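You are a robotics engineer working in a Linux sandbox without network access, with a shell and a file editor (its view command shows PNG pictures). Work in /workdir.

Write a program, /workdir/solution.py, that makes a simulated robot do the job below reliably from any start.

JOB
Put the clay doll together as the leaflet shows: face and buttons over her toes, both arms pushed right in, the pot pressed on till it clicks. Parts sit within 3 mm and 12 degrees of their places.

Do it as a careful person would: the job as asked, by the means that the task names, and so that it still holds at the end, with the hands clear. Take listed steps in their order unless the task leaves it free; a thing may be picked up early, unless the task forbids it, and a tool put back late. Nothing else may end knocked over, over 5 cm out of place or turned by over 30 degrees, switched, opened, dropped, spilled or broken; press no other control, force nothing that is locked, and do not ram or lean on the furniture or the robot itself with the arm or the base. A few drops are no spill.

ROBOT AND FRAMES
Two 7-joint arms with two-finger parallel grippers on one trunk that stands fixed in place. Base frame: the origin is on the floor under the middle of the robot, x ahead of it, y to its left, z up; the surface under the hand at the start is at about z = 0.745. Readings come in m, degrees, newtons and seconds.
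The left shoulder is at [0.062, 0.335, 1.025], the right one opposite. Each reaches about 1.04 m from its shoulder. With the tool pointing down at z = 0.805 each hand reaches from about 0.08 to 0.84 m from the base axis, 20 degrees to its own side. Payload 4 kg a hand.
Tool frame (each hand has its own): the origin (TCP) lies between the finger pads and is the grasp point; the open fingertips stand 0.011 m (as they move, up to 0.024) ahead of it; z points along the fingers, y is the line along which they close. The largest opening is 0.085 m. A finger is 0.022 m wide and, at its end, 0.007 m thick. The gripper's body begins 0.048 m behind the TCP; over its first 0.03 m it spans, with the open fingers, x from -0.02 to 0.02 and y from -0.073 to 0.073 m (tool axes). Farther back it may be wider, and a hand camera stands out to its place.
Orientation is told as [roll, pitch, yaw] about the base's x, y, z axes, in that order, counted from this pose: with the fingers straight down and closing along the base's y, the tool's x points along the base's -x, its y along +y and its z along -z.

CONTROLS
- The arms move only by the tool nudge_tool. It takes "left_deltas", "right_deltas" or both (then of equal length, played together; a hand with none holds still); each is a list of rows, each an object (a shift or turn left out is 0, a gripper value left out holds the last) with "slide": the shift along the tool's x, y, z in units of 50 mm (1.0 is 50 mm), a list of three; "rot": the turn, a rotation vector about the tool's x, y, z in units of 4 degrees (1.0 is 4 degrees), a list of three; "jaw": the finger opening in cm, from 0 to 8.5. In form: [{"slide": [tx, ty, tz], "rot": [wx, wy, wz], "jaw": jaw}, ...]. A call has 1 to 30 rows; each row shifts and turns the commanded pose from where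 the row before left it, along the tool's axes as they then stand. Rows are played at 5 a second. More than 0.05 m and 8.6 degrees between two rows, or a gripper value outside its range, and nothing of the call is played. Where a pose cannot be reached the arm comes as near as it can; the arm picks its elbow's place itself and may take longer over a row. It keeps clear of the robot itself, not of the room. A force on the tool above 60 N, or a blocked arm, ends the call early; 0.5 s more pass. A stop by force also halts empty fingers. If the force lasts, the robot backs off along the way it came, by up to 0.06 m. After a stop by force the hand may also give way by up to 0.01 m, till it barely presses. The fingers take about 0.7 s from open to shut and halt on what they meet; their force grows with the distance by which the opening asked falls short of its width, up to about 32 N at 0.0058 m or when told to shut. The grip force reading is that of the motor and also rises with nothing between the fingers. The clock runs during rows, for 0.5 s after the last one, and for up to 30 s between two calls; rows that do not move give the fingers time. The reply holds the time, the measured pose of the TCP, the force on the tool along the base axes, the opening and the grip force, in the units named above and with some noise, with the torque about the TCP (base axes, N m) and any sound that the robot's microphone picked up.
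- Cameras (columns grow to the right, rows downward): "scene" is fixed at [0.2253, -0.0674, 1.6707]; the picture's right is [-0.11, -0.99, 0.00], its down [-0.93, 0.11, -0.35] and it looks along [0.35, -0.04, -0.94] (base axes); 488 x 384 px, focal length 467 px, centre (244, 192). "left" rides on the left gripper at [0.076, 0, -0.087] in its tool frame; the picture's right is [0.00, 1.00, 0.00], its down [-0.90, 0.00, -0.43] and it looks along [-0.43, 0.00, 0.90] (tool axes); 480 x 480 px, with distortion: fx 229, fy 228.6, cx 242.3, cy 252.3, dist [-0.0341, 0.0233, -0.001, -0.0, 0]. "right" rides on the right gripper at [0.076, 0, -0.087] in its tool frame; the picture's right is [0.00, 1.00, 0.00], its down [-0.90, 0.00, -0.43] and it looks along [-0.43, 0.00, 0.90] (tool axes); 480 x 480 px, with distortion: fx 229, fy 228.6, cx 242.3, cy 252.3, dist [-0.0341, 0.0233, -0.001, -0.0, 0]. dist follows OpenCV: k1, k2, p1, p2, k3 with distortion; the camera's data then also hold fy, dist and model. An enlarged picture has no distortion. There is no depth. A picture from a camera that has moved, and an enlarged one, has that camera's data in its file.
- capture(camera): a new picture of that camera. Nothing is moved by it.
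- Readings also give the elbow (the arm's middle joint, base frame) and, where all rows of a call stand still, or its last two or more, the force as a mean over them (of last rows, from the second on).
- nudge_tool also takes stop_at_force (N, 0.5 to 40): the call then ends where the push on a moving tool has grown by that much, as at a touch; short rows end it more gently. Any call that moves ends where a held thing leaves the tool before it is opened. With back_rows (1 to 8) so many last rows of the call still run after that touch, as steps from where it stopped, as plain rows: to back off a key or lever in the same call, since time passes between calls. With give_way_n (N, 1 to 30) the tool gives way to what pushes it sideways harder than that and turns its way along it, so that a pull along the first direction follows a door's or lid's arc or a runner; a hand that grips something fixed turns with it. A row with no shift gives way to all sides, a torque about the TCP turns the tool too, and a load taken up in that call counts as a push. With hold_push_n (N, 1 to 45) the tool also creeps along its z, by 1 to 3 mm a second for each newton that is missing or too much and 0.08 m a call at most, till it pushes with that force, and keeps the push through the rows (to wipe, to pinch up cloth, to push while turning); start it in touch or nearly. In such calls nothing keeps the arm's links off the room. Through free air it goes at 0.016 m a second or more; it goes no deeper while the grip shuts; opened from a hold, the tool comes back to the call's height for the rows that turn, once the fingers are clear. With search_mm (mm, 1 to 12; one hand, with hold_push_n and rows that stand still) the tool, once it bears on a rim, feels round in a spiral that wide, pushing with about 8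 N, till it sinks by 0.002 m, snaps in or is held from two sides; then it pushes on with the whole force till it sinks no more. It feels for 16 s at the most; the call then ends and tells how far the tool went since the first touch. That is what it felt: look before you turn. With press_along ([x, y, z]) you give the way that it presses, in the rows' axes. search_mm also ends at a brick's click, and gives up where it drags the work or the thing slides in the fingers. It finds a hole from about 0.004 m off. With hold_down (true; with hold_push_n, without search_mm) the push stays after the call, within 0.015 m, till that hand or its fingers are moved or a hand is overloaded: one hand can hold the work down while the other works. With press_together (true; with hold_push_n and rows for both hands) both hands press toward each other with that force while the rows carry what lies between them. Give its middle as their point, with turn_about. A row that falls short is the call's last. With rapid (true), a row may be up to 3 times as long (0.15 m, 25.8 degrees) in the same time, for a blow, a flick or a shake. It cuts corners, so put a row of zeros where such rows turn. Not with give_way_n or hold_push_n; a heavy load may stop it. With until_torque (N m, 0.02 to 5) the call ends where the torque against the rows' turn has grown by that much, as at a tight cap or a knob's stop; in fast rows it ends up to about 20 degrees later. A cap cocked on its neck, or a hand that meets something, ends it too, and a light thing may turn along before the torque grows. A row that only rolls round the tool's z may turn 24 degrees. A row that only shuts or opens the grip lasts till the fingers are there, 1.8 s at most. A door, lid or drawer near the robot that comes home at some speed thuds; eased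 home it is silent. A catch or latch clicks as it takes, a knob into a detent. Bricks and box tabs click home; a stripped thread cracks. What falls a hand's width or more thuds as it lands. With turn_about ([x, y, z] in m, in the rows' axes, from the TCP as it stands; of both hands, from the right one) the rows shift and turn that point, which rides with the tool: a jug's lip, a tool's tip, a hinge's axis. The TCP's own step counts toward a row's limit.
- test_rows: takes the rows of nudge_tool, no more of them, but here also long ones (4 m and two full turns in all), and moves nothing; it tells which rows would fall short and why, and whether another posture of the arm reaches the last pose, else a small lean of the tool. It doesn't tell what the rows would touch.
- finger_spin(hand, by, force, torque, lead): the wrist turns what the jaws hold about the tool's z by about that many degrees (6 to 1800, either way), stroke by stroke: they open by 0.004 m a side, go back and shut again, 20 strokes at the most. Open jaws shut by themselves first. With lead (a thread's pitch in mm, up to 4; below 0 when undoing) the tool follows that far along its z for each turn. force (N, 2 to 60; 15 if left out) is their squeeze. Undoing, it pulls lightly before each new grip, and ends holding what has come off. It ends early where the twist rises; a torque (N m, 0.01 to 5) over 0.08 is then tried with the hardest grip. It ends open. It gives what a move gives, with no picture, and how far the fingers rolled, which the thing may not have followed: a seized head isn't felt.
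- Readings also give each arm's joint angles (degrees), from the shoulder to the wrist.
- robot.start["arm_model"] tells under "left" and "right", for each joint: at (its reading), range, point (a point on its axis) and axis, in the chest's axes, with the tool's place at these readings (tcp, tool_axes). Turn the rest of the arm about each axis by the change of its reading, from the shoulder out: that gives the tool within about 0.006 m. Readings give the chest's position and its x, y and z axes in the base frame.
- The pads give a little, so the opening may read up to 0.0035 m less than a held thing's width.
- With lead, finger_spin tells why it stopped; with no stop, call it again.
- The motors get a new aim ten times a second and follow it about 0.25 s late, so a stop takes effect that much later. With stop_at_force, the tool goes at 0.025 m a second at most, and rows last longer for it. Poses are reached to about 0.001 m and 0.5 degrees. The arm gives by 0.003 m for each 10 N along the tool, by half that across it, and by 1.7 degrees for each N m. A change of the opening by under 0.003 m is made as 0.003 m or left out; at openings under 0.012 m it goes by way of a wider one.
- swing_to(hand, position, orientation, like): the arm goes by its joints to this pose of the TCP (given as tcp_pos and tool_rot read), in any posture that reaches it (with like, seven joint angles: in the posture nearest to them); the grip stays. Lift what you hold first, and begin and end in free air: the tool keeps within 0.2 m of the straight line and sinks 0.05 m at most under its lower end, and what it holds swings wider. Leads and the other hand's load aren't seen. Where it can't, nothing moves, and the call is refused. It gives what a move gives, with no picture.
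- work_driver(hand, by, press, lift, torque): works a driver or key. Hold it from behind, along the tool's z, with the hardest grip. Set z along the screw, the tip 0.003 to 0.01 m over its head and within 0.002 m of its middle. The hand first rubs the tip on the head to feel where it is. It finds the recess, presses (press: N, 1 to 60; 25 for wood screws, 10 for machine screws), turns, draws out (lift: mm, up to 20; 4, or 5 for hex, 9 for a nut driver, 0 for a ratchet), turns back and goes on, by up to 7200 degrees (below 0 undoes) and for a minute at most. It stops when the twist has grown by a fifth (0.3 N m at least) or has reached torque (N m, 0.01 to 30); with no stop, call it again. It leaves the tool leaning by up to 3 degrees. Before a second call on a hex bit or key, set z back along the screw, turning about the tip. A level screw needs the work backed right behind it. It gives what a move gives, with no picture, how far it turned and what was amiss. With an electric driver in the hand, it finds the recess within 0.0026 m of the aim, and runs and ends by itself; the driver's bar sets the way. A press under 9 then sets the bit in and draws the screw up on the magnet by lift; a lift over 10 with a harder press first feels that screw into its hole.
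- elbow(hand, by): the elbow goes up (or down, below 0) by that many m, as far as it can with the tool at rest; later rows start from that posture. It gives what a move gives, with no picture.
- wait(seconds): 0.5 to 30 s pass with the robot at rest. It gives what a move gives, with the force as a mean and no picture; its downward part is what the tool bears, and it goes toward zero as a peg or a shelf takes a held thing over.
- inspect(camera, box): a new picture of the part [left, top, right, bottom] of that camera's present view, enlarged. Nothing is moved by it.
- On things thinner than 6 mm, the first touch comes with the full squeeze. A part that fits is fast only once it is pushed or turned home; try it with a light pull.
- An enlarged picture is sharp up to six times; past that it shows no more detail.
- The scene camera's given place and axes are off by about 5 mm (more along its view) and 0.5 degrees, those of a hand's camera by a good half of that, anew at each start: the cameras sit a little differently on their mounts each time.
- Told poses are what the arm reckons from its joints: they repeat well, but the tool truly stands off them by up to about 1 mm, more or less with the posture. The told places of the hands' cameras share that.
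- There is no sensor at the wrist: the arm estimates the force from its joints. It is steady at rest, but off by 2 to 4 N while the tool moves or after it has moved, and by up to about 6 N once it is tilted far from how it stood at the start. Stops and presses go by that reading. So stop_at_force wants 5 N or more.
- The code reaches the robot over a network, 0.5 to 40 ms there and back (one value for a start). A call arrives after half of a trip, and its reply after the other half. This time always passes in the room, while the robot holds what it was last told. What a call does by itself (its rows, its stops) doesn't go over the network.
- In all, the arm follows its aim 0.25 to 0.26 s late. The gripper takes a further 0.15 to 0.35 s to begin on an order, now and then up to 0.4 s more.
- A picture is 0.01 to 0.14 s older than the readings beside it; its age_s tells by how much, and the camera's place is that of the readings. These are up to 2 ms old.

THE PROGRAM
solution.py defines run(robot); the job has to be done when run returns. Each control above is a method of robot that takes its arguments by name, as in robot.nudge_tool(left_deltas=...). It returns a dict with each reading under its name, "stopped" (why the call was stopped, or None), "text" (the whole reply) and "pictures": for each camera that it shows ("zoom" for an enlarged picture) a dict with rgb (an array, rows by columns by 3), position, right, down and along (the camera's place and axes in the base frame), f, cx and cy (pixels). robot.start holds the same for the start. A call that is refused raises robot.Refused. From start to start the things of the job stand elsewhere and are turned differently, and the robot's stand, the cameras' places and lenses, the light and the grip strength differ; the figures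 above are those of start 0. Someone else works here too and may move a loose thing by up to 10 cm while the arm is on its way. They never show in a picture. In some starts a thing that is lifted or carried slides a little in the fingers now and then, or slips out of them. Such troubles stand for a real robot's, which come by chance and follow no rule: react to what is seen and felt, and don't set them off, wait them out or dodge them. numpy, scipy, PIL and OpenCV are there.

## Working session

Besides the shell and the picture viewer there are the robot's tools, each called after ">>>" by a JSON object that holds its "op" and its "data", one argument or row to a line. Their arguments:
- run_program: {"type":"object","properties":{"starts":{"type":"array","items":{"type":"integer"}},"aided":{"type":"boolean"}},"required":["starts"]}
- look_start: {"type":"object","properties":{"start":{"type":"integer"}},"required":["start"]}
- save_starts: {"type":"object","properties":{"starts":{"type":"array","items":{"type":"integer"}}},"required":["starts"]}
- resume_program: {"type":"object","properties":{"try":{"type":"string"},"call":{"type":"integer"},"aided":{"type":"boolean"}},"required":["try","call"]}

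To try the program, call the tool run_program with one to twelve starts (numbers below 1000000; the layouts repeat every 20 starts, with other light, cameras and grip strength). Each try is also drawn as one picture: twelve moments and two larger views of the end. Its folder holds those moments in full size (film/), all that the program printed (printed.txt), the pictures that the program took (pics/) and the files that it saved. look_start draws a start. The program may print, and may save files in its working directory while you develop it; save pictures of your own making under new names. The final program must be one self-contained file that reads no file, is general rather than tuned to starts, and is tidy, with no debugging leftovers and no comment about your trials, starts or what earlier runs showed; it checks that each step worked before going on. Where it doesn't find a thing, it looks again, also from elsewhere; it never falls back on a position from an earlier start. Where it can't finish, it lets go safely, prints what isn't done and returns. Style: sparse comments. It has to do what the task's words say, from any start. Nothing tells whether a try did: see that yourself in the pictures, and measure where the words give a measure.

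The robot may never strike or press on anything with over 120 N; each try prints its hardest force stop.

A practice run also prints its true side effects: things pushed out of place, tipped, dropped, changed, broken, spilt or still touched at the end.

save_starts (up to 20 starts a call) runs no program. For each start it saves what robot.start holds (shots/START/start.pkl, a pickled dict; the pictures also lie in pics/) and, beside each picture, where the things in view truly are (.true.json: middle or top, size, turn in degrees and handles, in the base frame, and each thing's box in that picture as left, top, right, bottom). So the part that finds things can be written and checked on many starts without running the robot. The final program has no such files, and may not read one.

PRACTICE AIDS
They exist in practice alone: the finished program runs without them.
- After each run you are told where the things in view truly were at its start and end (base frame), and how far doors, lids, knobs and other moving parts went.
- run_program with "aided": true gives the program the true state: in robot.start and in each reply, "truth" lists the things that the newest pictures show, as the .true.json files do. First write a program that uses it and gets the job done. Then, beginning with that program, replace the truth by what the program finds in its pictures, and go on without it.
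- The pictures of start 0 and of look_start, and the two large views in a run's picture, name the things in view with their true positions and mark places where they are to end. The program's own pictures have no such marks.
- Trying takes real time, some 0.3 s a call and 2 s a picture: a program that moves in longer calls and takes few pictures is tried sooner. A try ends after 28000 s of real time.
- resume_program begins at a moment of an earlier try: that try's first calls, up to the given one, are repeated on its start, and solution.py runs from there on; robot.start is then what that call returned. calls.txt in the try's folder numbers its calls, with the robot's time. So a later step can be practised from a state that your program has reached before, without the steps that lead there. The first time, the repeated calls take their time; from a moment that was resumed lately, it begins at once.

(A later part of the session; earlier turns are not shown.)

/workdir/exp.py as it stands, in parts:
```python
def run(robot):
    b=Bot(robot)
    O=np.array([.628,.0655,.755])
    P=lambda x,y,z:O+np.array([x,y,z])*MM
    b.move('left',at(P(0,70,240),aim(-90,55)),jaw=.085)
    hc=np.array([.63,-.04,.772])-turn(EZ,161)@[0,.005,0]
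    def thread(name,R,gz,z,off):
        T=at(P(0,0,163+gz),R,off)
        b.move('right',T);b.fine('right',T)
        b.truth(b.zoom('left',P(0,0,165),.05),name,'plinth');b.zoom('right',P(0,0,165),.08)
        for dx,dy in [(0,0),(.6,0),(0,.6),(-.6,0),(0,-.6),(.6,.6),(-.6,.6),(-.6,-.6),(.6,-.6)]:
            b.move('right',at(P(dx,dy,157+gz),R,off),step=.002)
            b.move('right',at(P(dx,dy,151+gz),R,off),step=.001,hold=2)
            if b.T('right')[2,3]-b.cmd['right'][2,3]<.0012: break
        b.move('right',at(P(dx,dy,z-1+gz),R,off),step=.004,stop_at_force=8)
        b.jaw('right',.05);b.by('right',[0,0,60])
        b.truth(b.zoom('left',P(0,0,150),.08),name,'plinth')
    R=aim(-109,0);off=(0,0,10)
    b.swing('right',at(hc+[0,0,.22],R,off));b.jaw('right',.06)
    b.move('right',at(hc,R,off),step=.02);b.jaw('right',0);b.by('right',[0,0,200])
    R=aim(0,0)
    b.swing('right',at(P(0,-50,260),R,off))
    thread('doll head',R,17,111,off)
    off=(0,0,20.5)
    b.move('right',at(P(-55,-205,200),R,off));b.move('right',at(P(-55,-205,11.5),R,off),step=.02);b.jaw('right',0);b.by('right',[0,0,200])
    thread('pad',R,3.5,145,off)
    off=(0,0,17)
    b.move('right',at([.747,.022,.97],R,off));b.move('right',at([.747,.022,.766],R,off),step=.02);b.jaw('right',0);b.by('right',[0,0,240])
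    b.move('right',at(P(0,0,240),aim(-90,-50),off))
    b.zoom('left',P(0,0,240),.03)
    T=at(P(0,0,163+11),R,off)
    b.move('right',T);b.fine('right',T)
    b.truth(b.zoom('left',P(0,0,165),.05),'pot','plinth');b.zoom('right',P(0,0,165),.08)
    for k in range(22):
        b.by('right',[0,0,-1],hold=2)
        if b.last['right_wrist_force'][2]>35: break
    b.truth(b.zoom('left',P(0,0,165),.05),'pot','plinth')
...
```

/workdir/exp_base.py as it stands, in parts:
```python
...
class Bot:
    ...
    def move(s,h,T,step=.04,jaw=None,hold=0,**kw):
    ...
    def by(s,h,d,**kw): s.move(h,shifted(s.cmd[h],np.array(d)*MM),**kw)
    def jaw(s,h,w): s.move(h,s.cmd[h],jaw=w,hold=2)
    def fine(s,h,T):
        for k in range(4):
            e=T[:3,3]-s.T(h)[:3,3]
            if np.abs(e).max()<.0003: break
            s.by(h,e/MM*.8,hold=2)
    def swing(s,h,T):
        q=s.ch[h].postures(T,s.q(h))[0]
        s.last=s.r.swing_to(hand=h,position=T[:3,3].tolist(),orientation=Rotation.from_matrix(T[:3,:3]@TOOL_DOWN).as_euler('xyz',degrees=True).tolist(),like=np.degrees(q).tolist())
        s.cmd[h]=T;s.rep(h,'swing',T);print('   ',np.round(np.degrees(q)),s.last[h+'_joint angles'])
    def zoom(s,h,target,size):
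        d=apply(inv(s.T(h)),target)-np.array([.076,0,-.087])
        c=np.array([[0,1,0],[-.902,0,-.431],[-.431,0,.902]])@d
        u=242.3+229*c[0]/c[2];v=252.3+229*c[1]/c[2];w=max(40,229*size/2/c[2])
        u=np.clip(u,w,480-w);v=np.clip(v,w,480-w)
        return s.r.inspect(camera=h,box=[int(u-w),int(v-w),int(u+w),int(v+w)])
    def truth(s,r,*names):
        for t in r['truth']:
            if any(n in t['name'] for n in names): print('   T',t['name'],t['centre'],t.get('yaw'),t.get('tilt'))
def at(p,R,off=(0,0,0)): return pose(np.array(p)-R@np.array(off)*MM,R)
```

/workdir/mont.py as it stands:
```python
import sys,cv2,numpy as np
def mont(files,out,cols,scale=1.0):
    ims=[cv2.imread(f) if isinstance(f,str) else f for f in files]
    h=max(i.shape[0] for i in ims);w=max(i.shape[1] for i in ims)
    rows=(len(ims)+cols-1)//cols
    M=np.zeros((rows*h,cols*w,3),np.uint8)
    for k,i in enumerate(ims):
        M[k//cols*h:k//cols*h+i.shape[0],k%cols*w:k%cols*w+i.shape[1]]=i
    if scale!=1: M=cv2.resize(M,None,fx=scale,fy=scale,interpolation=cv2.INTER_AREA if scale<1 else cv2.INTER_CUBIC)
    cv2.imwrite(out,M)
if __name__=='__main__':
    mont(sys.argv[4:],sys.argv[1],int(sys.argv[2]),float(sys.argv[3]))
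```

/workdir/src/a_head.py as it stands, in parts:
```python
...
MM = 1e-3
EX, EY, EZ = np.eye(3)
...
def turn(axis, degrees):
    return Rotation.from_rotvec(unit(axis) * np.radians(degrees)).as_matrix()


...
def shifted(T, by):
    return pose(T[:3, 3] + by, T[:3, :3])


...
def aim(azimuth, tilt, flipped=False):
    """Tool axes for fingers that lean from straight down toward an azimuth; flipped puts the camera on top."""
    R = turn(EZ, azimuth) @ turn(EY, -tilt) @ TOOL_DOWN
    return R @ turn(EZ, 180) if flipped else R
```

```bash
cd /workdir; d=$(ls -d runs/*|tail -1); python3 mont.py /tmp/a.png 6 0.65 $d/pics/*zoom.png; head -62 $d/printed.txt | cut -c1-150 | grep -v "jaw 0.0[56]"
```

```text
120 l move [0.628  0.1355 0.995 ] err [ 0.1 -0.7  0.3] 0.5 F [1.0, -1.0, 1.0] jaw 0.0852 0.1  
125 r swing [ 0.6316 -0.0353  1.002 ] err [ 0.2 -0.3  0.3] 0.1 F [-0.5, 0.8, 0.3] jaw 0.0852 0.0  
    [ 20.  54. -30.  33.  24.  96.  35.] [19.2, 54.3, -31.8, 32.9, 25.4, 96.5, 35.1]
132 r move [ 0.6316 -0.0353  0.782 ] err [-0.  -0.2 -0.3] 0.1 F [0.1, 0.5, -0.3] jaw 0.0372 29.1  
133 r move [ 0.6316 -0.0353  0.982 ] err [-0.4 -0.   0.5] 0.1 F [0.3, -0.7, -1.5] jaw 0.0372 28.7  
Traceback (most recent call last):
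  File "solution.py", line 209, in run
    b.swing('right',at(P(0,-50,260),R,off))
    ~~~~~~~^^^^^^^^^^^^^^^^^^^^^^^^^^^^^^^^
  File "solution.py", line 175, in swing
    q=s.ch[h].postures(T,s.q(h))[0]
      ~~~~~~~~~~~~~~~~~~~~~~~~~~^^^
IndexError: index 0 is out of bounds for axis 0 with size 0[ WARN:0@0.007] global loadsave.cpp:275 findDecoder imread_('runs/006_start14/pics/*zoom.png'): can't open/read file: check file path/integrity
Traceback (most recent call last):
  File "/workdir/mont.py", line 12, in <module>
    mont(sys.argv[4:],sys.argv[1],int(sys.argv[2]),float(sys.argv[3]))
    ~~~~^^^^^^^^^^^^^^^^^^^^^^^^^^^^^^^^^^^^^^^^^^^^^^^^^^^^^^^^^^^^^^
  File "/workdir/mont.py", line 4, in mont
    h=max(i.shape[0] for i in ims);w=max(i.shape[1] for i in ims)
  File "/workdir/mont.py", line 4, in <genexpr>
    h=max(i.shape[0] for i in ims);w=max(i.shape[1] for i in ims)
          ^^^^^^^
AttributeError: 'NoneType' object has no attribute 'shape'
```

View /tmp/a.png

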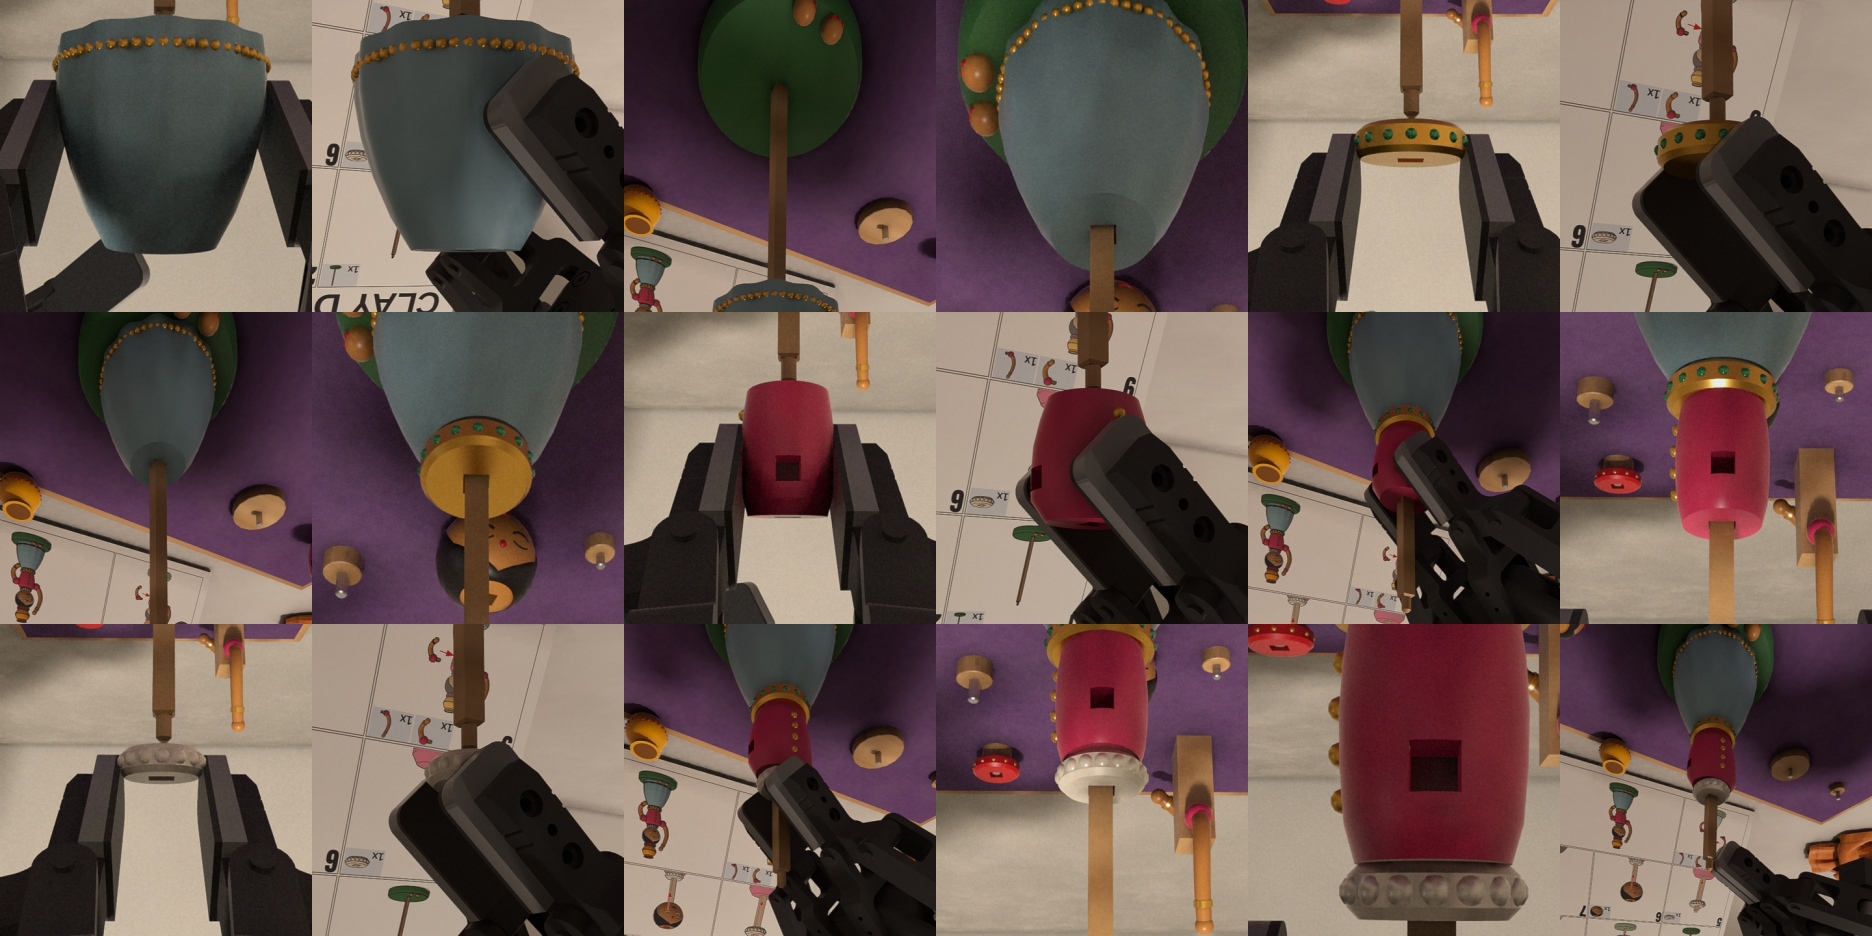

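```bash
cd /workdir; python3 - <<'E'
s=open('exp.py').read()
s=s.replace("R=aim(-109,0);off=(0,0,10)","R=aim(-94,20);off=(0,0,10)").replace("    R=aim(0,0)\n","    R=aim(15,20)\n")
s=s.replace("b.swing('right',at(hc+[0,0,.22],R,off))","b.swing('right',at(hc+[-.05,-.12,.2],R,off));b.move('right',at(hc+[0,-.02,.06],R,off))").replace("b.jaw('right',0);b.by('right',[0,0,200])\n    R=aim(15","b.jaw('right',0);b.by('right',[0,-10,40]);b.by('right',[-50,-100,160])\n    R=aim(15")
s=s.replace("off=(0,0,20.5)","off=(6,0,20.5)").replace("b.move('right',at(P(0,0,240),aim(-90,-50),off))","b.move('right',at(P(0,0,240),turn(EX,60)@R,off))").replace("b.move('left',at(P(0,70,240),aim(-90,55)),jaw=.085)","b.move('left',at(P(0,130,240),aim(-90,60)),jaw=.085)")
s=s.replace("b.jaw('right',.05);b.by('right',[0,0,60])","b.jaw('right',.05);b.by('right',[-20,-5,60])").replace("b.move('right',at([.747,.022,.97],R,off))","R=aim(15,30);b.move('right',at([.68,-.03,.97],R,off));b.move('right',at([.74,.0,.85],R,off))").replace("b.by('right',[0,0,240])","b.by('right',[0,0,20]);b.by('right',[-60,-40,220])")
s=s.replace("R=aim(15,30)","R=aim(50,30)")
open('exp.py','w').write(s)
E
cat src/a_head.py src/b_kin.py exp_base.py exp.py > solution.py
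```

```text
(no output)
```

>>> {"op": "resume_program", "data": {
  "try": "005_start14",
  "call": 86,
  "aided": true
}}

```text
start 14: the program ran to its end; ended at 252 s after 95 calls; force stops 0; side effects: none; picture: runs/007_start14/film.png
truly, at the start (base frame, m): doll skirt middle [0.678, 0.19, 0.788], turned -90.0 degrees; doll belt middle [0.573, 0.27, 0.767], turned -90.0 degrees; doll bodice middle [0.678, 0.27, 0.779], turned -90.0 degrees; doll necklace middle [0.573, 0.19, 0.766], turned -90.0 degrees; doll head middle [0.63, -0.04, 0.772], turned 161.0 degrees; head pad middle [0.573, -0.14, 0.766], turned -90.0 degrees; raised arm middle [0.678, -0.114, 0.83], turned -90.0 degrees; lowered arm middle [0.67, -0.153, 0.789], turned -90.0 degrees; doll pot middle [0.747, 0.022, 0.767], turned 97.0 degrees; doll plinth middle [0.628, 0.065, 0.835], turned -90.0 degrees; doll board middle [0.628, 0.065, 0.778], turned -90.0 degrees
truly, at the end (base frame, m): doll skirt middle [0.629, 0.066, 0.794], turned -90.0 degrees; doll belt middle [0.628, 0.066, 0.823], turned -90.0 degrees; doll bodice middle [0.628, 0.066, 0.843], turned -90.0 degrees; doll necklace middle [0.628, 0.066, 0.862], turned -90.0 degrees; doll head middle [0.638, -0.04, 0.772], turned 163.0 degrees; head pad middle [0.628, 0.066, 0.869], turned -90.0 degrees; raised arm middle [0.678, -0.114, 0.83], turned -90.0 degrees; lowered arm middle [0.67, -0.153, 0.789], turned -90.0 degrees; doll pot middle [0.628, 0.066, 0.92], turned 97.0 degrees; doll plinth middle [0.628, 0.066, 0.835], turned -90.0 degrees; doll board middle [0.628, 0.065, 0.778], turned -90.0 degrees; doll leaflet middle [0.888, 0.023, 0.878], turned -87.0 degrees; orange t-shirt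 middle [0.771, 0.504, 0.777], its own corners (two of the hem, then the upper outer ends) [[0.692, 0.5, 0.746], [0.764, 0.508, 0.746], [0.82, 0.406, 0.746], [0.716, 0.581, 0.746]], the middle of its top edge [0.855, 0.482, 0.75], 20% lying open
602 0.9432] err [ 1.  -1.3 -1.2] 0.5 F [-0.1, 1.1, -0.3] jaw 0.0293 28.6  
227 r move [0.6215 0.0602 0.9422] err [ 0.9 -1.2 -1.2] 0.5 F [-0.5, 1.2, 0.0] jaw 0.0293 28.4  
228 r move [0.6215 0.0602 0.9412] err [ 0.9 -1.2 -1.3] 0.5 F [-0.8, 1.3, -0.2] jaw 0.0293 28.5  
229 r move [0.6215 0.0602 0.9402] err [ 1.  -1.1 -1.6] 0.5 F [-1.0, 1.0, 0.1] jaw 0.0293 28.2  
230 r move [0.6215 0.0602 0.9392] err [ 0.9 -1.2 -1.6] 0.5 F [-1.4, 0.7, 0.4] jaw 0.0293 28.8  
231 r move [0.6215 0.0602 0.9382] err [ 1.  -1.4 -1.8] 0.5 F [-1.7, 0.2, -0.1] jaw 0.0293 29.0  
232 r move [0.6215 0.0602 0.9372] err [ 0.8 -1.3 -1.9] 0.5 F [-1.4, 0.3, -0.1] jaw 0.0293 29.0  
233 r move [0.6215 0.0602 0.9362] err [ 0.9 -1.3 -0.7] 0.5 F [-1.4, 0.3, -0.1] jaw 0.0293 29.1  
235 r move [0.6215 0.0602 0.9352] err [ 1.  -1.3 -0.2] 0.4 F [-1.1, 0.2, 2.5] jaw 0.0293 28.7  
236 r move [0.6215 0.0602 0.9342] err [ 0.9 -1.3  0.7] 0.5 F [-1.1, 0.1, 4.1] jaw 0.0293 28.9  
237 r move [0.6215 0.0602 0.9332] err [ 0.9 -1.2  1.6] 0.4 F [-1.4, -0.3, 5.1] jaw 0.0293 28.9  
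238 r move [0.6215 0.0602 0.9322] err [ 1.3 -1.4  2.5] 0.4 F [-1.7, -0.5, 6.2] jaw 0.0293 28.8  
239 r move [0.6215 0.0602 0.9312] err [ 1.  -1.5  2.6] 0.4 F [-0.9, -0.6, 6.1] jaw 0.0293 28.2  {'heard': 'snap'}
240 r move [0.6215 0.0602 0.9302] err [ 0.9 -1.2  3.6] 0.3 F [-0.8, -1.1, 7.4] jaw 0.0293 29.5  
241 r move [0.6215 0.0602 0.9292] err [ 1.1 -1.4  4.5] 0.4 F [-1.1, -1.0, 8.3] jaw 0.0293 28.7  
242 r move [0.6215 0.0602 0.9282] err [ 1.1 -1.1  5.5] 0.2 F [-1.1, -1.7, 9.9] jaw 0.0293 28.4  
243 r move [0.6215 0.0602 0.9272] err [ 1.3 -1.2  6.5] 0.3 F [-1.9, -1.6, 10.8] jaw 0.0293 28.7  
244 r move [0.6215 0.0602 0.9262] err [ 1.4 -1.1  7.4] 0.3 F [-2.1, -1.8, 11.8] jaw 0.0293 28.8  
246 r move [0.6215 0.0602 0.9252] err [ 1.8 -0.9  8.5] 0.4 F [-2.3, -1.7, 13.1] jaw 0.0293 29.3  
247 r move [0.6215 0.0602 0.9242] err [ 1.6 -1.   9.4] 0.5 F [-2.3, -1.6, 14.1] jaw 0.0293 28.7  
248 r move [0.6215 0.0602 0.9232] err [ 1.9 -0.6 10.5] 0.5 F [-2.8, -2.2, 15.4] jaw 0.0293 28.7  
   T doll pot [0.629, 0.067, 0.92] 97.0 0
   T doll plinth [0.629, 0.066, 0.835] -90.0 0
249 r move [0.6215 0.0602 0.9278] err [ 1.8 -0.9  5.8] 0.4 F [-1.7, -1.2, 10.5] jaw 0.0293 28.5  
251 r move [0.6215 0.0602 0.9278] err [ 1.6 -1.   5.8] 0.4 F [-0.3, 0.6, -0.3] jaw 0.0497 0.1  
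252 r move [0.6015 0.0552 0.9878] err [ 1.3 -0.5 -1.3] 0.3 F [-0.8, 1.6, -1.4] jaw 0.0497 0.1  
   T doll pot [0.628, 0.066, 0.92] 97.0 0
   T doll plinth [0.628, 0.066, 0.835] -90.0 0
```

```bash
cd /workdir; d=$(ls -d runs/*|tail -1); rm /tmp/a.png; python3 mont.py /tmp/a.png 6 0.6 $d/pics/*zoom.png; head -52 $d/printed.txt | cut -c1-150 | grep -v "jaw 0.0[56]"
```

```text
121 l move [0.628  0.1955 0.995 ] err [ 0.8 -0.8  0.6] 0.3 F [0.1, -0.9, 1.6] jaw 0.0852 0.1  
126 r swing [ 0.5819 -0.1519  0.9814] err [0.  0.1 0. ] 0.1 F [-0.2, 0.7, 0.3] jaw 0.0852 0.1  
    [ 18.  46. -24.  56.  32.  95.  48.] [18.1, 45.9, -23.9, 56.0, 32.0, 94.5, 47.5]
127 r move [ 0.6319 -0.0519  0.8414] err [ 0.1 -1.1 -2.2] 0.8 F [0.7, 0.1, -0.8] jaw 0.0852 0.0  
132 r move [ 0.6319 -0.0319  0.7814] err [ 7.2  8.6 31. ] 4.3 F [-2.8, 0.1, 37.0] jaw 0.0 19.0  
134 r move [ 0.6319 -0.0419  0.8214] err [0.5 0.5 0.1] 0.3 F [0.5, -0.2, -1.0] jaw 0.0 20.3 stopped in row 2 (right hand): the held thing left the too
136 r move [ 0.5824 -0.1414  0.9815] err [-0.3 -0.4  0.1] 0.0 F [-0.5, 1.8, -0.9] jaw 0.0 19.8  
142 r swing [0.6247 0.0146 1.0244] err [-0.4  0.1  0.5] 0.2 F [-0.4, 1.5, -1.1] jaw 0.0 20.3  
    [ 10.  48. -61.  61.  55.  76. 134.] [9.7, 48.0, -60.6, 61.2, 54.8, 75.9, 133.6]
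143 r move [0.6247 0.0646 0.9444] err [-0.6 -0.4 -0.2] 0.3 F [-0.5, 0.8, -1.2] jaw 0.0 20.2  
144 r move [0.6252 0.0649 0.9446] err [-0.5 -0.4  0.5] 0.1 F [-0.8, 0.8, -0.1] jaw 0.0 20.0  
145 r move [0.6252 0.065  0.944 ] err [-0.3 -0.4  0.1] 0.1 F [-0.6, 1.1, -0.3] jaw 0.0 20.1  
   T doll head [0.637, -0.041, 0.772] 163.0 0
   T doll plinth [0.629, 0.064, 0.835] -92.0 0
146 r move [0.6247 0.0646 0.9384] err [0.3 0.1 1. ] 0.2 F [0.0, 1.0, 1.9] jaw 0.0 20.0  
148 r move [0.6247 0.0646 0.9324] err [-0.6  0.2  6.5] 0.5 F [-1.2, -0.8, 8.9] jaw 0.0 19.9  
150 r move [0.6253 0.0646 0.9384] err [-1.3  0.1  0.6] 0.1 F [0.1, 0.6, 1.8] jaw 0.0 20.6  
152 r move [0.6253 0.0646 0.9324] err [-0.6  0.1  6.6] 0.4 F [-1.7, -1.1, 8.5] jaw 0.0 19.8  
153 r move [0.6247 0.0652 0.9384] err [-0.5 -0.3  0.5] 0.2 F [-1.4, -0.5, 1.3] jaw 0.0 19.8  
156 r move [0.6247 0.0652 0.9324] err [-0.5 -0.4  6.4] 0.4 F [-2.4, -1.7, 8.2] jaw 0.0 20.0  
157 r move [0.6241 0.0646 0.9384] err [-1.  -0.3  0.2] 0.1 F [-0.9, 0.3, 0.8] jaw 0.0 19.9  
159 r move [0.6241 0.0646 0.9324] err [-1.  -0.3  6.1] 0.5 F [-2.2, -0.9, 8.1] jaw 0.0 19.8  
161 r move [0.6247 0.064  0.9384] err [-1.5 -0.3  0.4] 0.1 F [-0.9, 1.2, 0.8] jaw 0.0 19.6  
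163 r move [0.6247 0.064  0.9324] err [-1.  -0.6  6.1] 0.5 F [-2.9, -0.3, 6.7] jaw 0.0 19.9  
164 r move [0.6253 0.0652 0.9384] err [-0.9 -0.3  0.5] 0.1 F [-1.6, 0.0, 0.8] jaw 0.0 20.1  
167 r move [0.6253 0.0652 0.9324] err [-1.  -0.5  6.3] 0.5 F [-2.7, -1.6, 7.8] jaw 0.0 20.0  
168 r move [0.6241 0.0652 0.9384] err [-1.3  0.4  0.3] 0.1 F [-0.6, 0.1, -0.1] jaw 0.0 19.9  
170 r move [0.6241 0.0652 0.9324] err [-1.4  0.4  6.2] 0.5 F [-2.0, -1.2, 7.3] jaw 0.0 19.8  
172 r move [0.6241 0.064  0.9384] err [-1.4  0.3 -0.1] 0.1 F [-0.9, 0.4, 0.1] jaw 0.0 20.0  
174 r move [0.6241 0.064  0.9324] err [-1.5  0.3  5.7] 0.5 F [-2.1, -1.1, 7.0] jaw 0.0 20.1  
175 r move [0.6253 0.064  0.9384] err [-2.3  0.1  0. ] 0.1 F [-1.6, 1.0, -0.6] jaw 0.0 19.7  
177 r move [0.6253 0.064  0.9324] err [-1.6  0.6  6.1] 0.5 F [-4.0, 0.5, 6.8] jaw 0.0 19.4  
179 r move [0.6253 0.064  0.8914] err [-1.8  0.5 47.3] 0.5 F [-2.1, 1.1, 2.3] jaw 0.0 19.9 stopped in row 4 (right hand): the force on the tool change
   T doll head [0.637, -0.041, 0.772] 163.0 0
   T doll plinth [0.628, 0.066, 0.835] -90.0 0
188 r move [ 0.5717 -0.1399  0.7878] err [ 0.7 -0.8  0.2] 0.6 F [-1.3, 1.6, 0.3] jaw 0.0241 28.3  
190 r move [ 0.5717 -0.1399  0.9878] err [ 2.6 -0.4 -0.4] 0.7 F [-1.3, 1.7, -1.0] jaw 0.0241 29.0  
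192 r move [0.6267 0.0651 0.9428] err [ 1.2 -1.2 -0.2] 0.7 F [-1.8, 0.9, -0.7] jaw 0.0241 28.5  
194 r move [0.6257 0.0661 0.943 ] err [ 1.4 -1.2 -0.5] 0.7 F [-1.0, 0.2, -0.9] jaw 0.0241 29.2  
195 r move [0.6254 0.0663 0.9432] err [ 1.8 -1.4 -0.6] 0.7 F [-1.0, 0.0, -0.8] jaw 0.0241 28.8  
196 r move [0.6249 0.0665 0.9434] err [ 0.9 -0.7  0.1] 0.7 F [-0.9, 0.2, -1.3] jaw 0.0241 28.8  
197 r move [0.6256 0.066  0.9429] err [ 1.5 -1.  -0.6] 0.7 F [-0.9, 0.0, -0.5] jaw 0.0241 28.9  
   T head pad [0.628, 0.066, 0.919] -90.0 0
   T doll plinth [0.628, 0.066, 0.835] -90.0 0
198 r move [0.6267 0.0651 0.9368] err [ 0.7 -1.3 -0.3] 0.7 F [-2.2, 0.0, -0.2] jaw 0.0241 28.5  
201 r move [0.6267 0.0651 0.9308] err [ 1.  -1.5 -0.2] 0.7 F [-1.7, 1.5, 0.2] jaw 0.0241 28.3  
```

View /tmp/a.png

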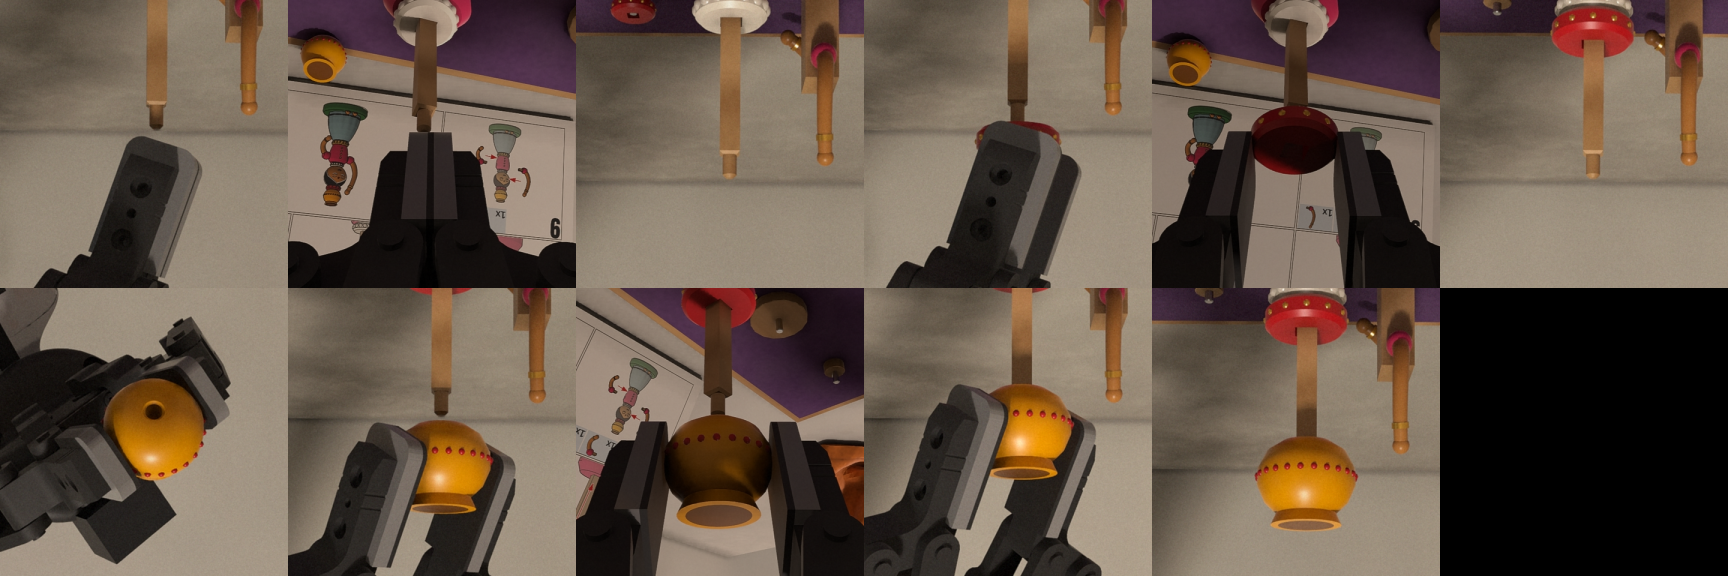

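```bash
cd /workdir
cat > exp.py <<'E'
def run(robot):
    b=Bot(robot)
    O=np.array([.628,.065,.755])
    P=lambda x,y,z:O+np.array([x,y,z])*MM
    b.by('right',[-60,-200,0])
    R=aim(90,75,True);off=(7,0,20.5)
    b.swing('right',at(P(50,-260,150),R,off));b.jaw('right',.025)
    b.move('left',at(P(-100,100,240),aim(-70,55)))
    b.swing('left',at(P(-100,-60,240),aim(-10,55)))
    b.move('left',at(P(-40,-190,120),aim(-10,55)))
    b.move('left',at(P(-10,-205,70),aim(-10,55)))
    T=at(P(50,-217.5,48),R,off)
    b.move('right',shifted(T,[0,-.03,.008]));b.zoom('right',P(50,-217,48),.08)
    b.move('right',T,step=.003);b.fine('right',T)
    b.zoom('left',P(50,-217,40),.06)
    b.jaw('right',0)
    b.truth(b.zoom('right',P(50,-217,48),.06),'lowered')
    b.by('right',[0,-20,0],step=.003)
    b.truth(b.zoom('left',P(50,-237,40),.06),'lowered');b.zoom('right',P(50,-237,48),.06)
    b.by('right',[0,-20,70])
    b.zoom('left',P(50,-257,110),.06)
    b.move('left',at(P(-100,-160,140),aim(-10,55)))
    b.move('left',at(P(-120,100,240),aim(-10,55)))
    L=aim(-90,47)
    b.swing('left',at(P(0,120,220),L));b.jaw('left',.045)
    b.move('left',at(P(0,60,120),L));b.move('left',at(P(0.3,1,92),L,(0,0,15)),step=.01);b.jaw('left',0)
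    b.by('right',[0,0,40]);b.move('right',at(P(0,-100,158),R,off))
    T=at(P(0.3,-36,95),R,off)
    b.move('right',shifted(T,[0,-.02,0]));b.truth(b.zoom('right',P(0,-30,95),.06),'lowered','bodice');b.move('right',T,step=.004);b.fine('right',T)
    b.truth(b.zoom('right',P(0,-25,95),.04),'lowered','bodice')
    for k in range(22):
        b.by('right',[0,1.5,0],hold=2)
        if abs(b.last['right_wrist_force'][1])>25 or 'heard' in b.last: break
    b.truth(b.zoom('right',P(0,-25,95),.04),'lowered','bodice')
    b.jaw('right',.03);b.by('right',[0,-30,0]);b.jaw('left',.045)
    b.truth(b.zoom('right',P(0,-25,95),.07),'lowered','bodice')
E
cat src/a_head.py src/b_kin.py exp_base.py exp.py > solution.py; tail -1 runs/007*/calls.txt
```

```text
181 251.7 s inspect
```

>>> {"op": "resume_program", "data": {
  "try": "007_start14",
  "call": 181,
  "aided": true
}}

```text
start 14: the program ran to its end; ended at 312 s after 42 calls; force stops 0; side effects: none; picture: runs/008_start14/film.png
truly, at the start (base frame, m): doll skirt middle [0.678, 0.19, 0.788], turned -90.0 degrees; doll belt middle [0.573, 0.27, 0.767], turned -90.0 degrees; doll bodice middle [0.678, 0.27, 0.779], turned -90.0 degrees; doll necklace middle [0.573, 0.19, 0.766], turned -90.0 degrees; doll head middle [0.63, -0.04, 0.772], turned 161.0 degrees; head pad middle [0.573, -0.14, 0.766], turned -90.0 degrees; raised arm middle [0.678, -0.114, 0.83], turned -90.0 degrees; lowered arm middle [0.67, -0.153, 0.789], turned -90.0 degrees; doll pot middle [0.747, 0.022, 0.767], turned 97.0 degrees; doll plinth middle [0.628, 0.065, 0.835], turned -90.0 degrees; doll board middle [0.628, 0.065, 0.778], turned -90.0 degrees
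truly, at the end (base frame, m): doll skirt middle [0.651, 0.031, 0.794], turned -62.0 degrees; doll belt middle [0.65, 0.031, 0.823], turned -60.0 degrees; doll bodice middle [0.65, 0.03, 0.843], turned -61.0 degrees; doll necklace middle [0.65, 0.031, 0.862], turned -61.0 degrees; doll head middle [0.646, -0.189, 0.772], turned -156.0 degrees; head pad middle [0.651, 0.031, 0.869], turned -61.0 degrees; raised arm middle [0.682, -0.147, 0.829], turned -94.0 degrees; lowered arm middle [0.561, 0.004, 0.763], turned -111.0 degrees; doll pot middle [0.65, 0.031, 0.92], turned 125.0 degrees; doll plinth middle [0.65, 0.031, 0.835], turned -61.0 degrees; doll board middle [0.634, 0.024, 0.778], turned -91.0 degrees; doll leaflet middle [0.888, 0.023, 0.878], turned -87.0 degrees
e [ 0.678  -0.2141  0.8715] err [-1.8  1.  -7.9] 1.3 F [0.8, 3.2, -13.7] jaw 0.0137 29.0  
281 l move [ 0.528 -0.095  0.895] err [-1.   1.1 -0.1] 0.3 F [0.8, -0.7, 1.0] jaw 0.0852 0.0  
283 l move [0.508 0.165 0.995] err [0.5 0.2 0.2] 0.2 F [0.6, -1.2, 0.6] jaw 0.0852 0.2  
290 l swing [0.628 0.185 0.975] err [0.3 0.  0.2] 0.2 F [-0.5, -0.2, 0.4] jaw 0.0852 0.1  
    [-20.  46. -23.  72. -33.  70. -74.] [-19.5, 46.3, -22.4, 71.8, -32.8, 70.6, -73.8]
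292 l move [0.628 0.185 0.975] err [-0.4 -0.4  0. ] 0.2 F [0.1, -0.7, 0.6] jaw 0.0452 0.1  
293 l move [0.628 0.125 0.875] err [0.3 0.  0.8] 0.1 F [-0.6, -1.0, 1.0] jaw 0.0452 0.0  
294 l move [0.6283 0.077  0.8572] err [-0.5 -1.  -0.1] 0.2 F [0.8, -0.2, 0.7] jaw 0.0452 0.1  
296 l move [0.6283 0.077  0.8572] err [-0.7 -0.5  0.3] 0.1 F [0.3, -0.9, -0.1] jaw 0.0 20.4  
297 r move [ 0.678  -0.2141  0.9115] err [-0.4 -0.1 -0. ] 0.1 F [0.2, 0.2, -1.6] jaw 0.0137 28.5  
299 r move [ 0.628  -0.0566  0.9115] err [-0.2 -0.1 -0.2] 0.2 F [-0.4, -0.7, -1.0] jaw 0.0137 28.5  
300 r move [ 0.6283 -0.0126  0.8485] err [-0.1 -0.6  2.9] 0.5 F [-0.8, -5.1, 4.7] jaw 0.0133 28.8  
   T doll bodice [0.633, 0.035, 0.846] -88.0 6
   T lowered arm [0.623, 0.016, 0.84] -89.0 38
301 r move [0.6283 0.0074 0.8485] err [ 2.8 -7.2  2.6] 0.5 F [-1.5, -12.0, 4.7] jaw 0.0137 28.8  
302 r move [0.6261 0.0131 0.8465] err [  5.4 -10.7   5.2] 1.0 F [-0.7, -16.6, 8.5] jaw 0.0137 28.5  
304 r move [0.6235 0.0171 0.844 ] err [  8.  -13.5   7.7] 1.3 F [-0.2, -20.4, 11.8] jaw 0.0137 28.8  
305 r move [0.6209 0.0202 0.8415] err [  9.5 -15.   10.1] 1.7 F [2.7, -23.3, 14.0] jaw 0.0133 28.8  
306 r move [0.6193 0.0219 0.839 ] err [  8.1 -15.6   3.8] 1.6 F [3.1, -22.9, 8.3] jaw 0.0133 29.0  
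   T doll bodice [0.638, 0.048, 0.849] -79.0 13
   T lowered arm [0.618, 0.034, 0.837] -87.0 49
307 r move [0.6193 0.0234 0.839 ] err [  8.2 -16.4   3.9] 1.6 F [3.0, -23.6, 8.1] jaw 0.0133 28.6  
308 r move [0.6193 0.0249 0.839 ] err [  8.7 -17.4   3.7] 1.7 F [3.0, -25.1, 8.1] jaw 0.0133 28.5  
   T doll bodice [0.638, 0.049, 0.849] -78.0 13
   T lowered arm [0.619, 0.035, 0.837] -88.0 49
310 r move [0.6193 0.0249 0.839 ] err [ 11.  -14.7   2.6] 2.2 F [5.7, -19.8, 4.8] jaw 0.0316 4.7  
310 r move [ 0.6193 -0.0051  0.839 ] err [ 0.4 -0.5 -0.2] 0.2 F [-1.1, -1.1, -0.8] jaw 0.03 0.0  
312 l move [0.6283 0.077  0.8572] err [-0.4  0.2  0.4] 0.2 F [-0.3, -0.8, 0.0] jaw 0.0449 0.0  
   T doll bodice [0.65, 0.03, 0.843] -61.0 0
   T lowered arm [0.561, 0.004, 0.763] -111.0 65
```

```bash
cd /workdir; d=$(ls -d runs/*|tail -1); rm /tmp/a.png; python3 mont.py /tmp/a.png 5 0.75 $d/pics/*zoom.png; head -44 $d/printed.txt | cut -c1-150 | grep -v "jaw 0.0[8]"
```

```text
253 r move [ 0.5433 -0.1451  0.9855] err [-1.7 -0.2  1.3] 0.2 F [-1.2, 1.2, 0.2] jaw 0.0497 0.1  
259 r swing [ 0.678  -0.2166  0.9035] err [ 0.2  0.  -0.9] 0.2 F [0.2, -0.4, -0.7] jaw 0.0497 0.1  
    [-27.  73. -27.  57. -46.  82. 123.] [-27.9, 73.1, -28.3, 56.8, -45.0, 81.6, 122.1]
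261 r move [ 0.678  -0.2166  0.9035] err [ 0.1  0.  -0.9] 0.2 F [0.0, 0.0, -0.7] jaw 0.0248 0.2  
    [  27.   26.  -34.  118.  -78.  -48. -126.] [26.6, 25.7, -33.4, 117.8, -78.1, -47.3, -125.4]
272 r move [ 0.678  -0.2041  0.8095] err [ 0.7  0.9 -0.2] 0.4 F [0.1, 0.0, -0.9] jaw 0.0248 0.0  
275 r move [ 0.678  -0.1741  0.8015] err [0.1 0.  0.1] 0.1 F [0.7, -1.5, 0.3] jaw 0.0248 0.0  
276 r move [ 0.678  -0.1741  0.8015] err [ 0.5 -0.3  0.2] 0.1 F [0.4, -1.2, 2.7] jaw 0.0137 28.5  
   T lowered arm [0.671, -0.153, 0.788] -91.0 4
278 r move [ 0.678  -0.1941  0.8015] err [-1.2  5.8  0.4] 0.4 F [0.5, 7.8, 0.4] jaw 0.0137 28.3  
   T lowered arm [0.669, -0.167, 0.789] -90.0 3
279 r move [ 0.678  -0.2141  0.8715] err [-1.8  1.  -7.9] 1.3 F [0.8, 3.2, -13.7] jaw 0.0137 29.0  
    [-20.  46. -23.  72. -33.  70. -74.] [-19.5, 46.3, -22.4, 71.8, -32.8, 70.6, -73.8]
292 l move [0.628 0.185 0.975] err [-0.4 -0.4  0. ] 0.2 F [0.1, -0.7, 0.6] jaw 0.0452 0.1  
293 l move [0.628 0.125 0.875] err [0.3 0.  0.8] 0.1 F [-0.6, -1.0, 1.0] jaw 0.0452 0.0  
294 l move [0.6283 0.077  0.8572] err [-0.5 -1.  -0.1] 0.2 F [0.8, -0.2, 0.7] jaw 0.0452 0.1  
296 l move [0.6283 0.077  0.8572] err [-0.7 -0.5  0.3] 0.1 F [0.3, -0.9, -0.1] jaw 0.0 20.4  
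297 r move [ 0.678  -0.2141  0.9115] err [-0.4 -0.1 -0. ] 0.1 F [0.2, 0.2, -1.6] jaw 0.0137 28.5  
299 r move [ 0.628  -0.0566  0.9115] err [-0.2 -0.1 -0.2] 0.2 F [-0.4, -0.7, -1.0] jaw 0.0137 28.5  
300 r move [ 0.6283 -0.0126  0.8485] err [-0.1 -0.6  2.9] 0.5 F [-0.8, -5.1, 4.7] jaw 0.0133 28.8  
   T doll bodice [0.633, 0.035, 0.846] -88.0 6
   T lowered arm [0.623, 0.016, 0.84] -89.0 38
301 r move [0.6283 0.0074 0.8485] err [ 2.8 -7.2  2.6] 0.5 F [-1.5, -12.0, 4.7] jaw 0.0137 28.8  
302 r move [0.6261 0.0131 0.8465] err [  5.4 -10.7   5.2] 1.0 F [-0.7, -16.6, 8.5] jaw 0.0137 28.5  
304 r move [0.6235 0.0171 0.844 ] err [  8.  -13.5   7.7] 1.3 F [-0.2, -20.4, 11.8] jaw 0.0137 28.8  
305 r move [0.6209 0.0202 0.8415] err [  9.5 -15.   10.1] 1.7 F [2.7, -23.3, 14.0] jaw 0.0133 28.8  
306 r move [0.6193 0.0219 0.839 ] err [  8.1 -15.6   3.8] 1.6 F [3.1, -22.9, 8.3] jaw 0.0133 29.0  
   T doll bodice [0.638, 0.048, 0.849] -79.0 13
   T lowered arm [0.618, 0.034, 0.837] -87.0 49
307 r move [0.6193 0.0234 0.839 ] err [  8.2 -16.4   3.9] 1.6 F [3.0, -23.6, 8.1] jaw 0.0133 28.6  
308 r move [0.6193 0.0249 0.839 ] err [  8.7 -17.4   3.7] 1.7 F [3.0, -25.1, 8.1] jaw 0.0133 28.5  
   T doll bodice [0.638, 0.049, 0.849] -78.0 13
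   T lowered arm [0.619, 0.035, 0.837] -88.0 49
310 r move [0.6193 0.0249 0.839 ] err [ 11.  -14.7   2.6] 2.2 F [5.7, -19.8, 4.8] jaw 0.0316 4.7  
310 r move [ 0.6193 -0.0051  0.839 ] err [ 0.4 -0.5 -0.2] 0.2 F [-1.1, -1.1, -0.8] jaw 0.03 0.0  
312 l move [0.6283 0.077  0.8572] err [-0.4  0.2  0.4] 0.2 F [-0.3, -0.8, 0.0] jaw 0.0449 0.0  
   T doll bodice [0.65, 0.03, 0.843] -61.0 0
```

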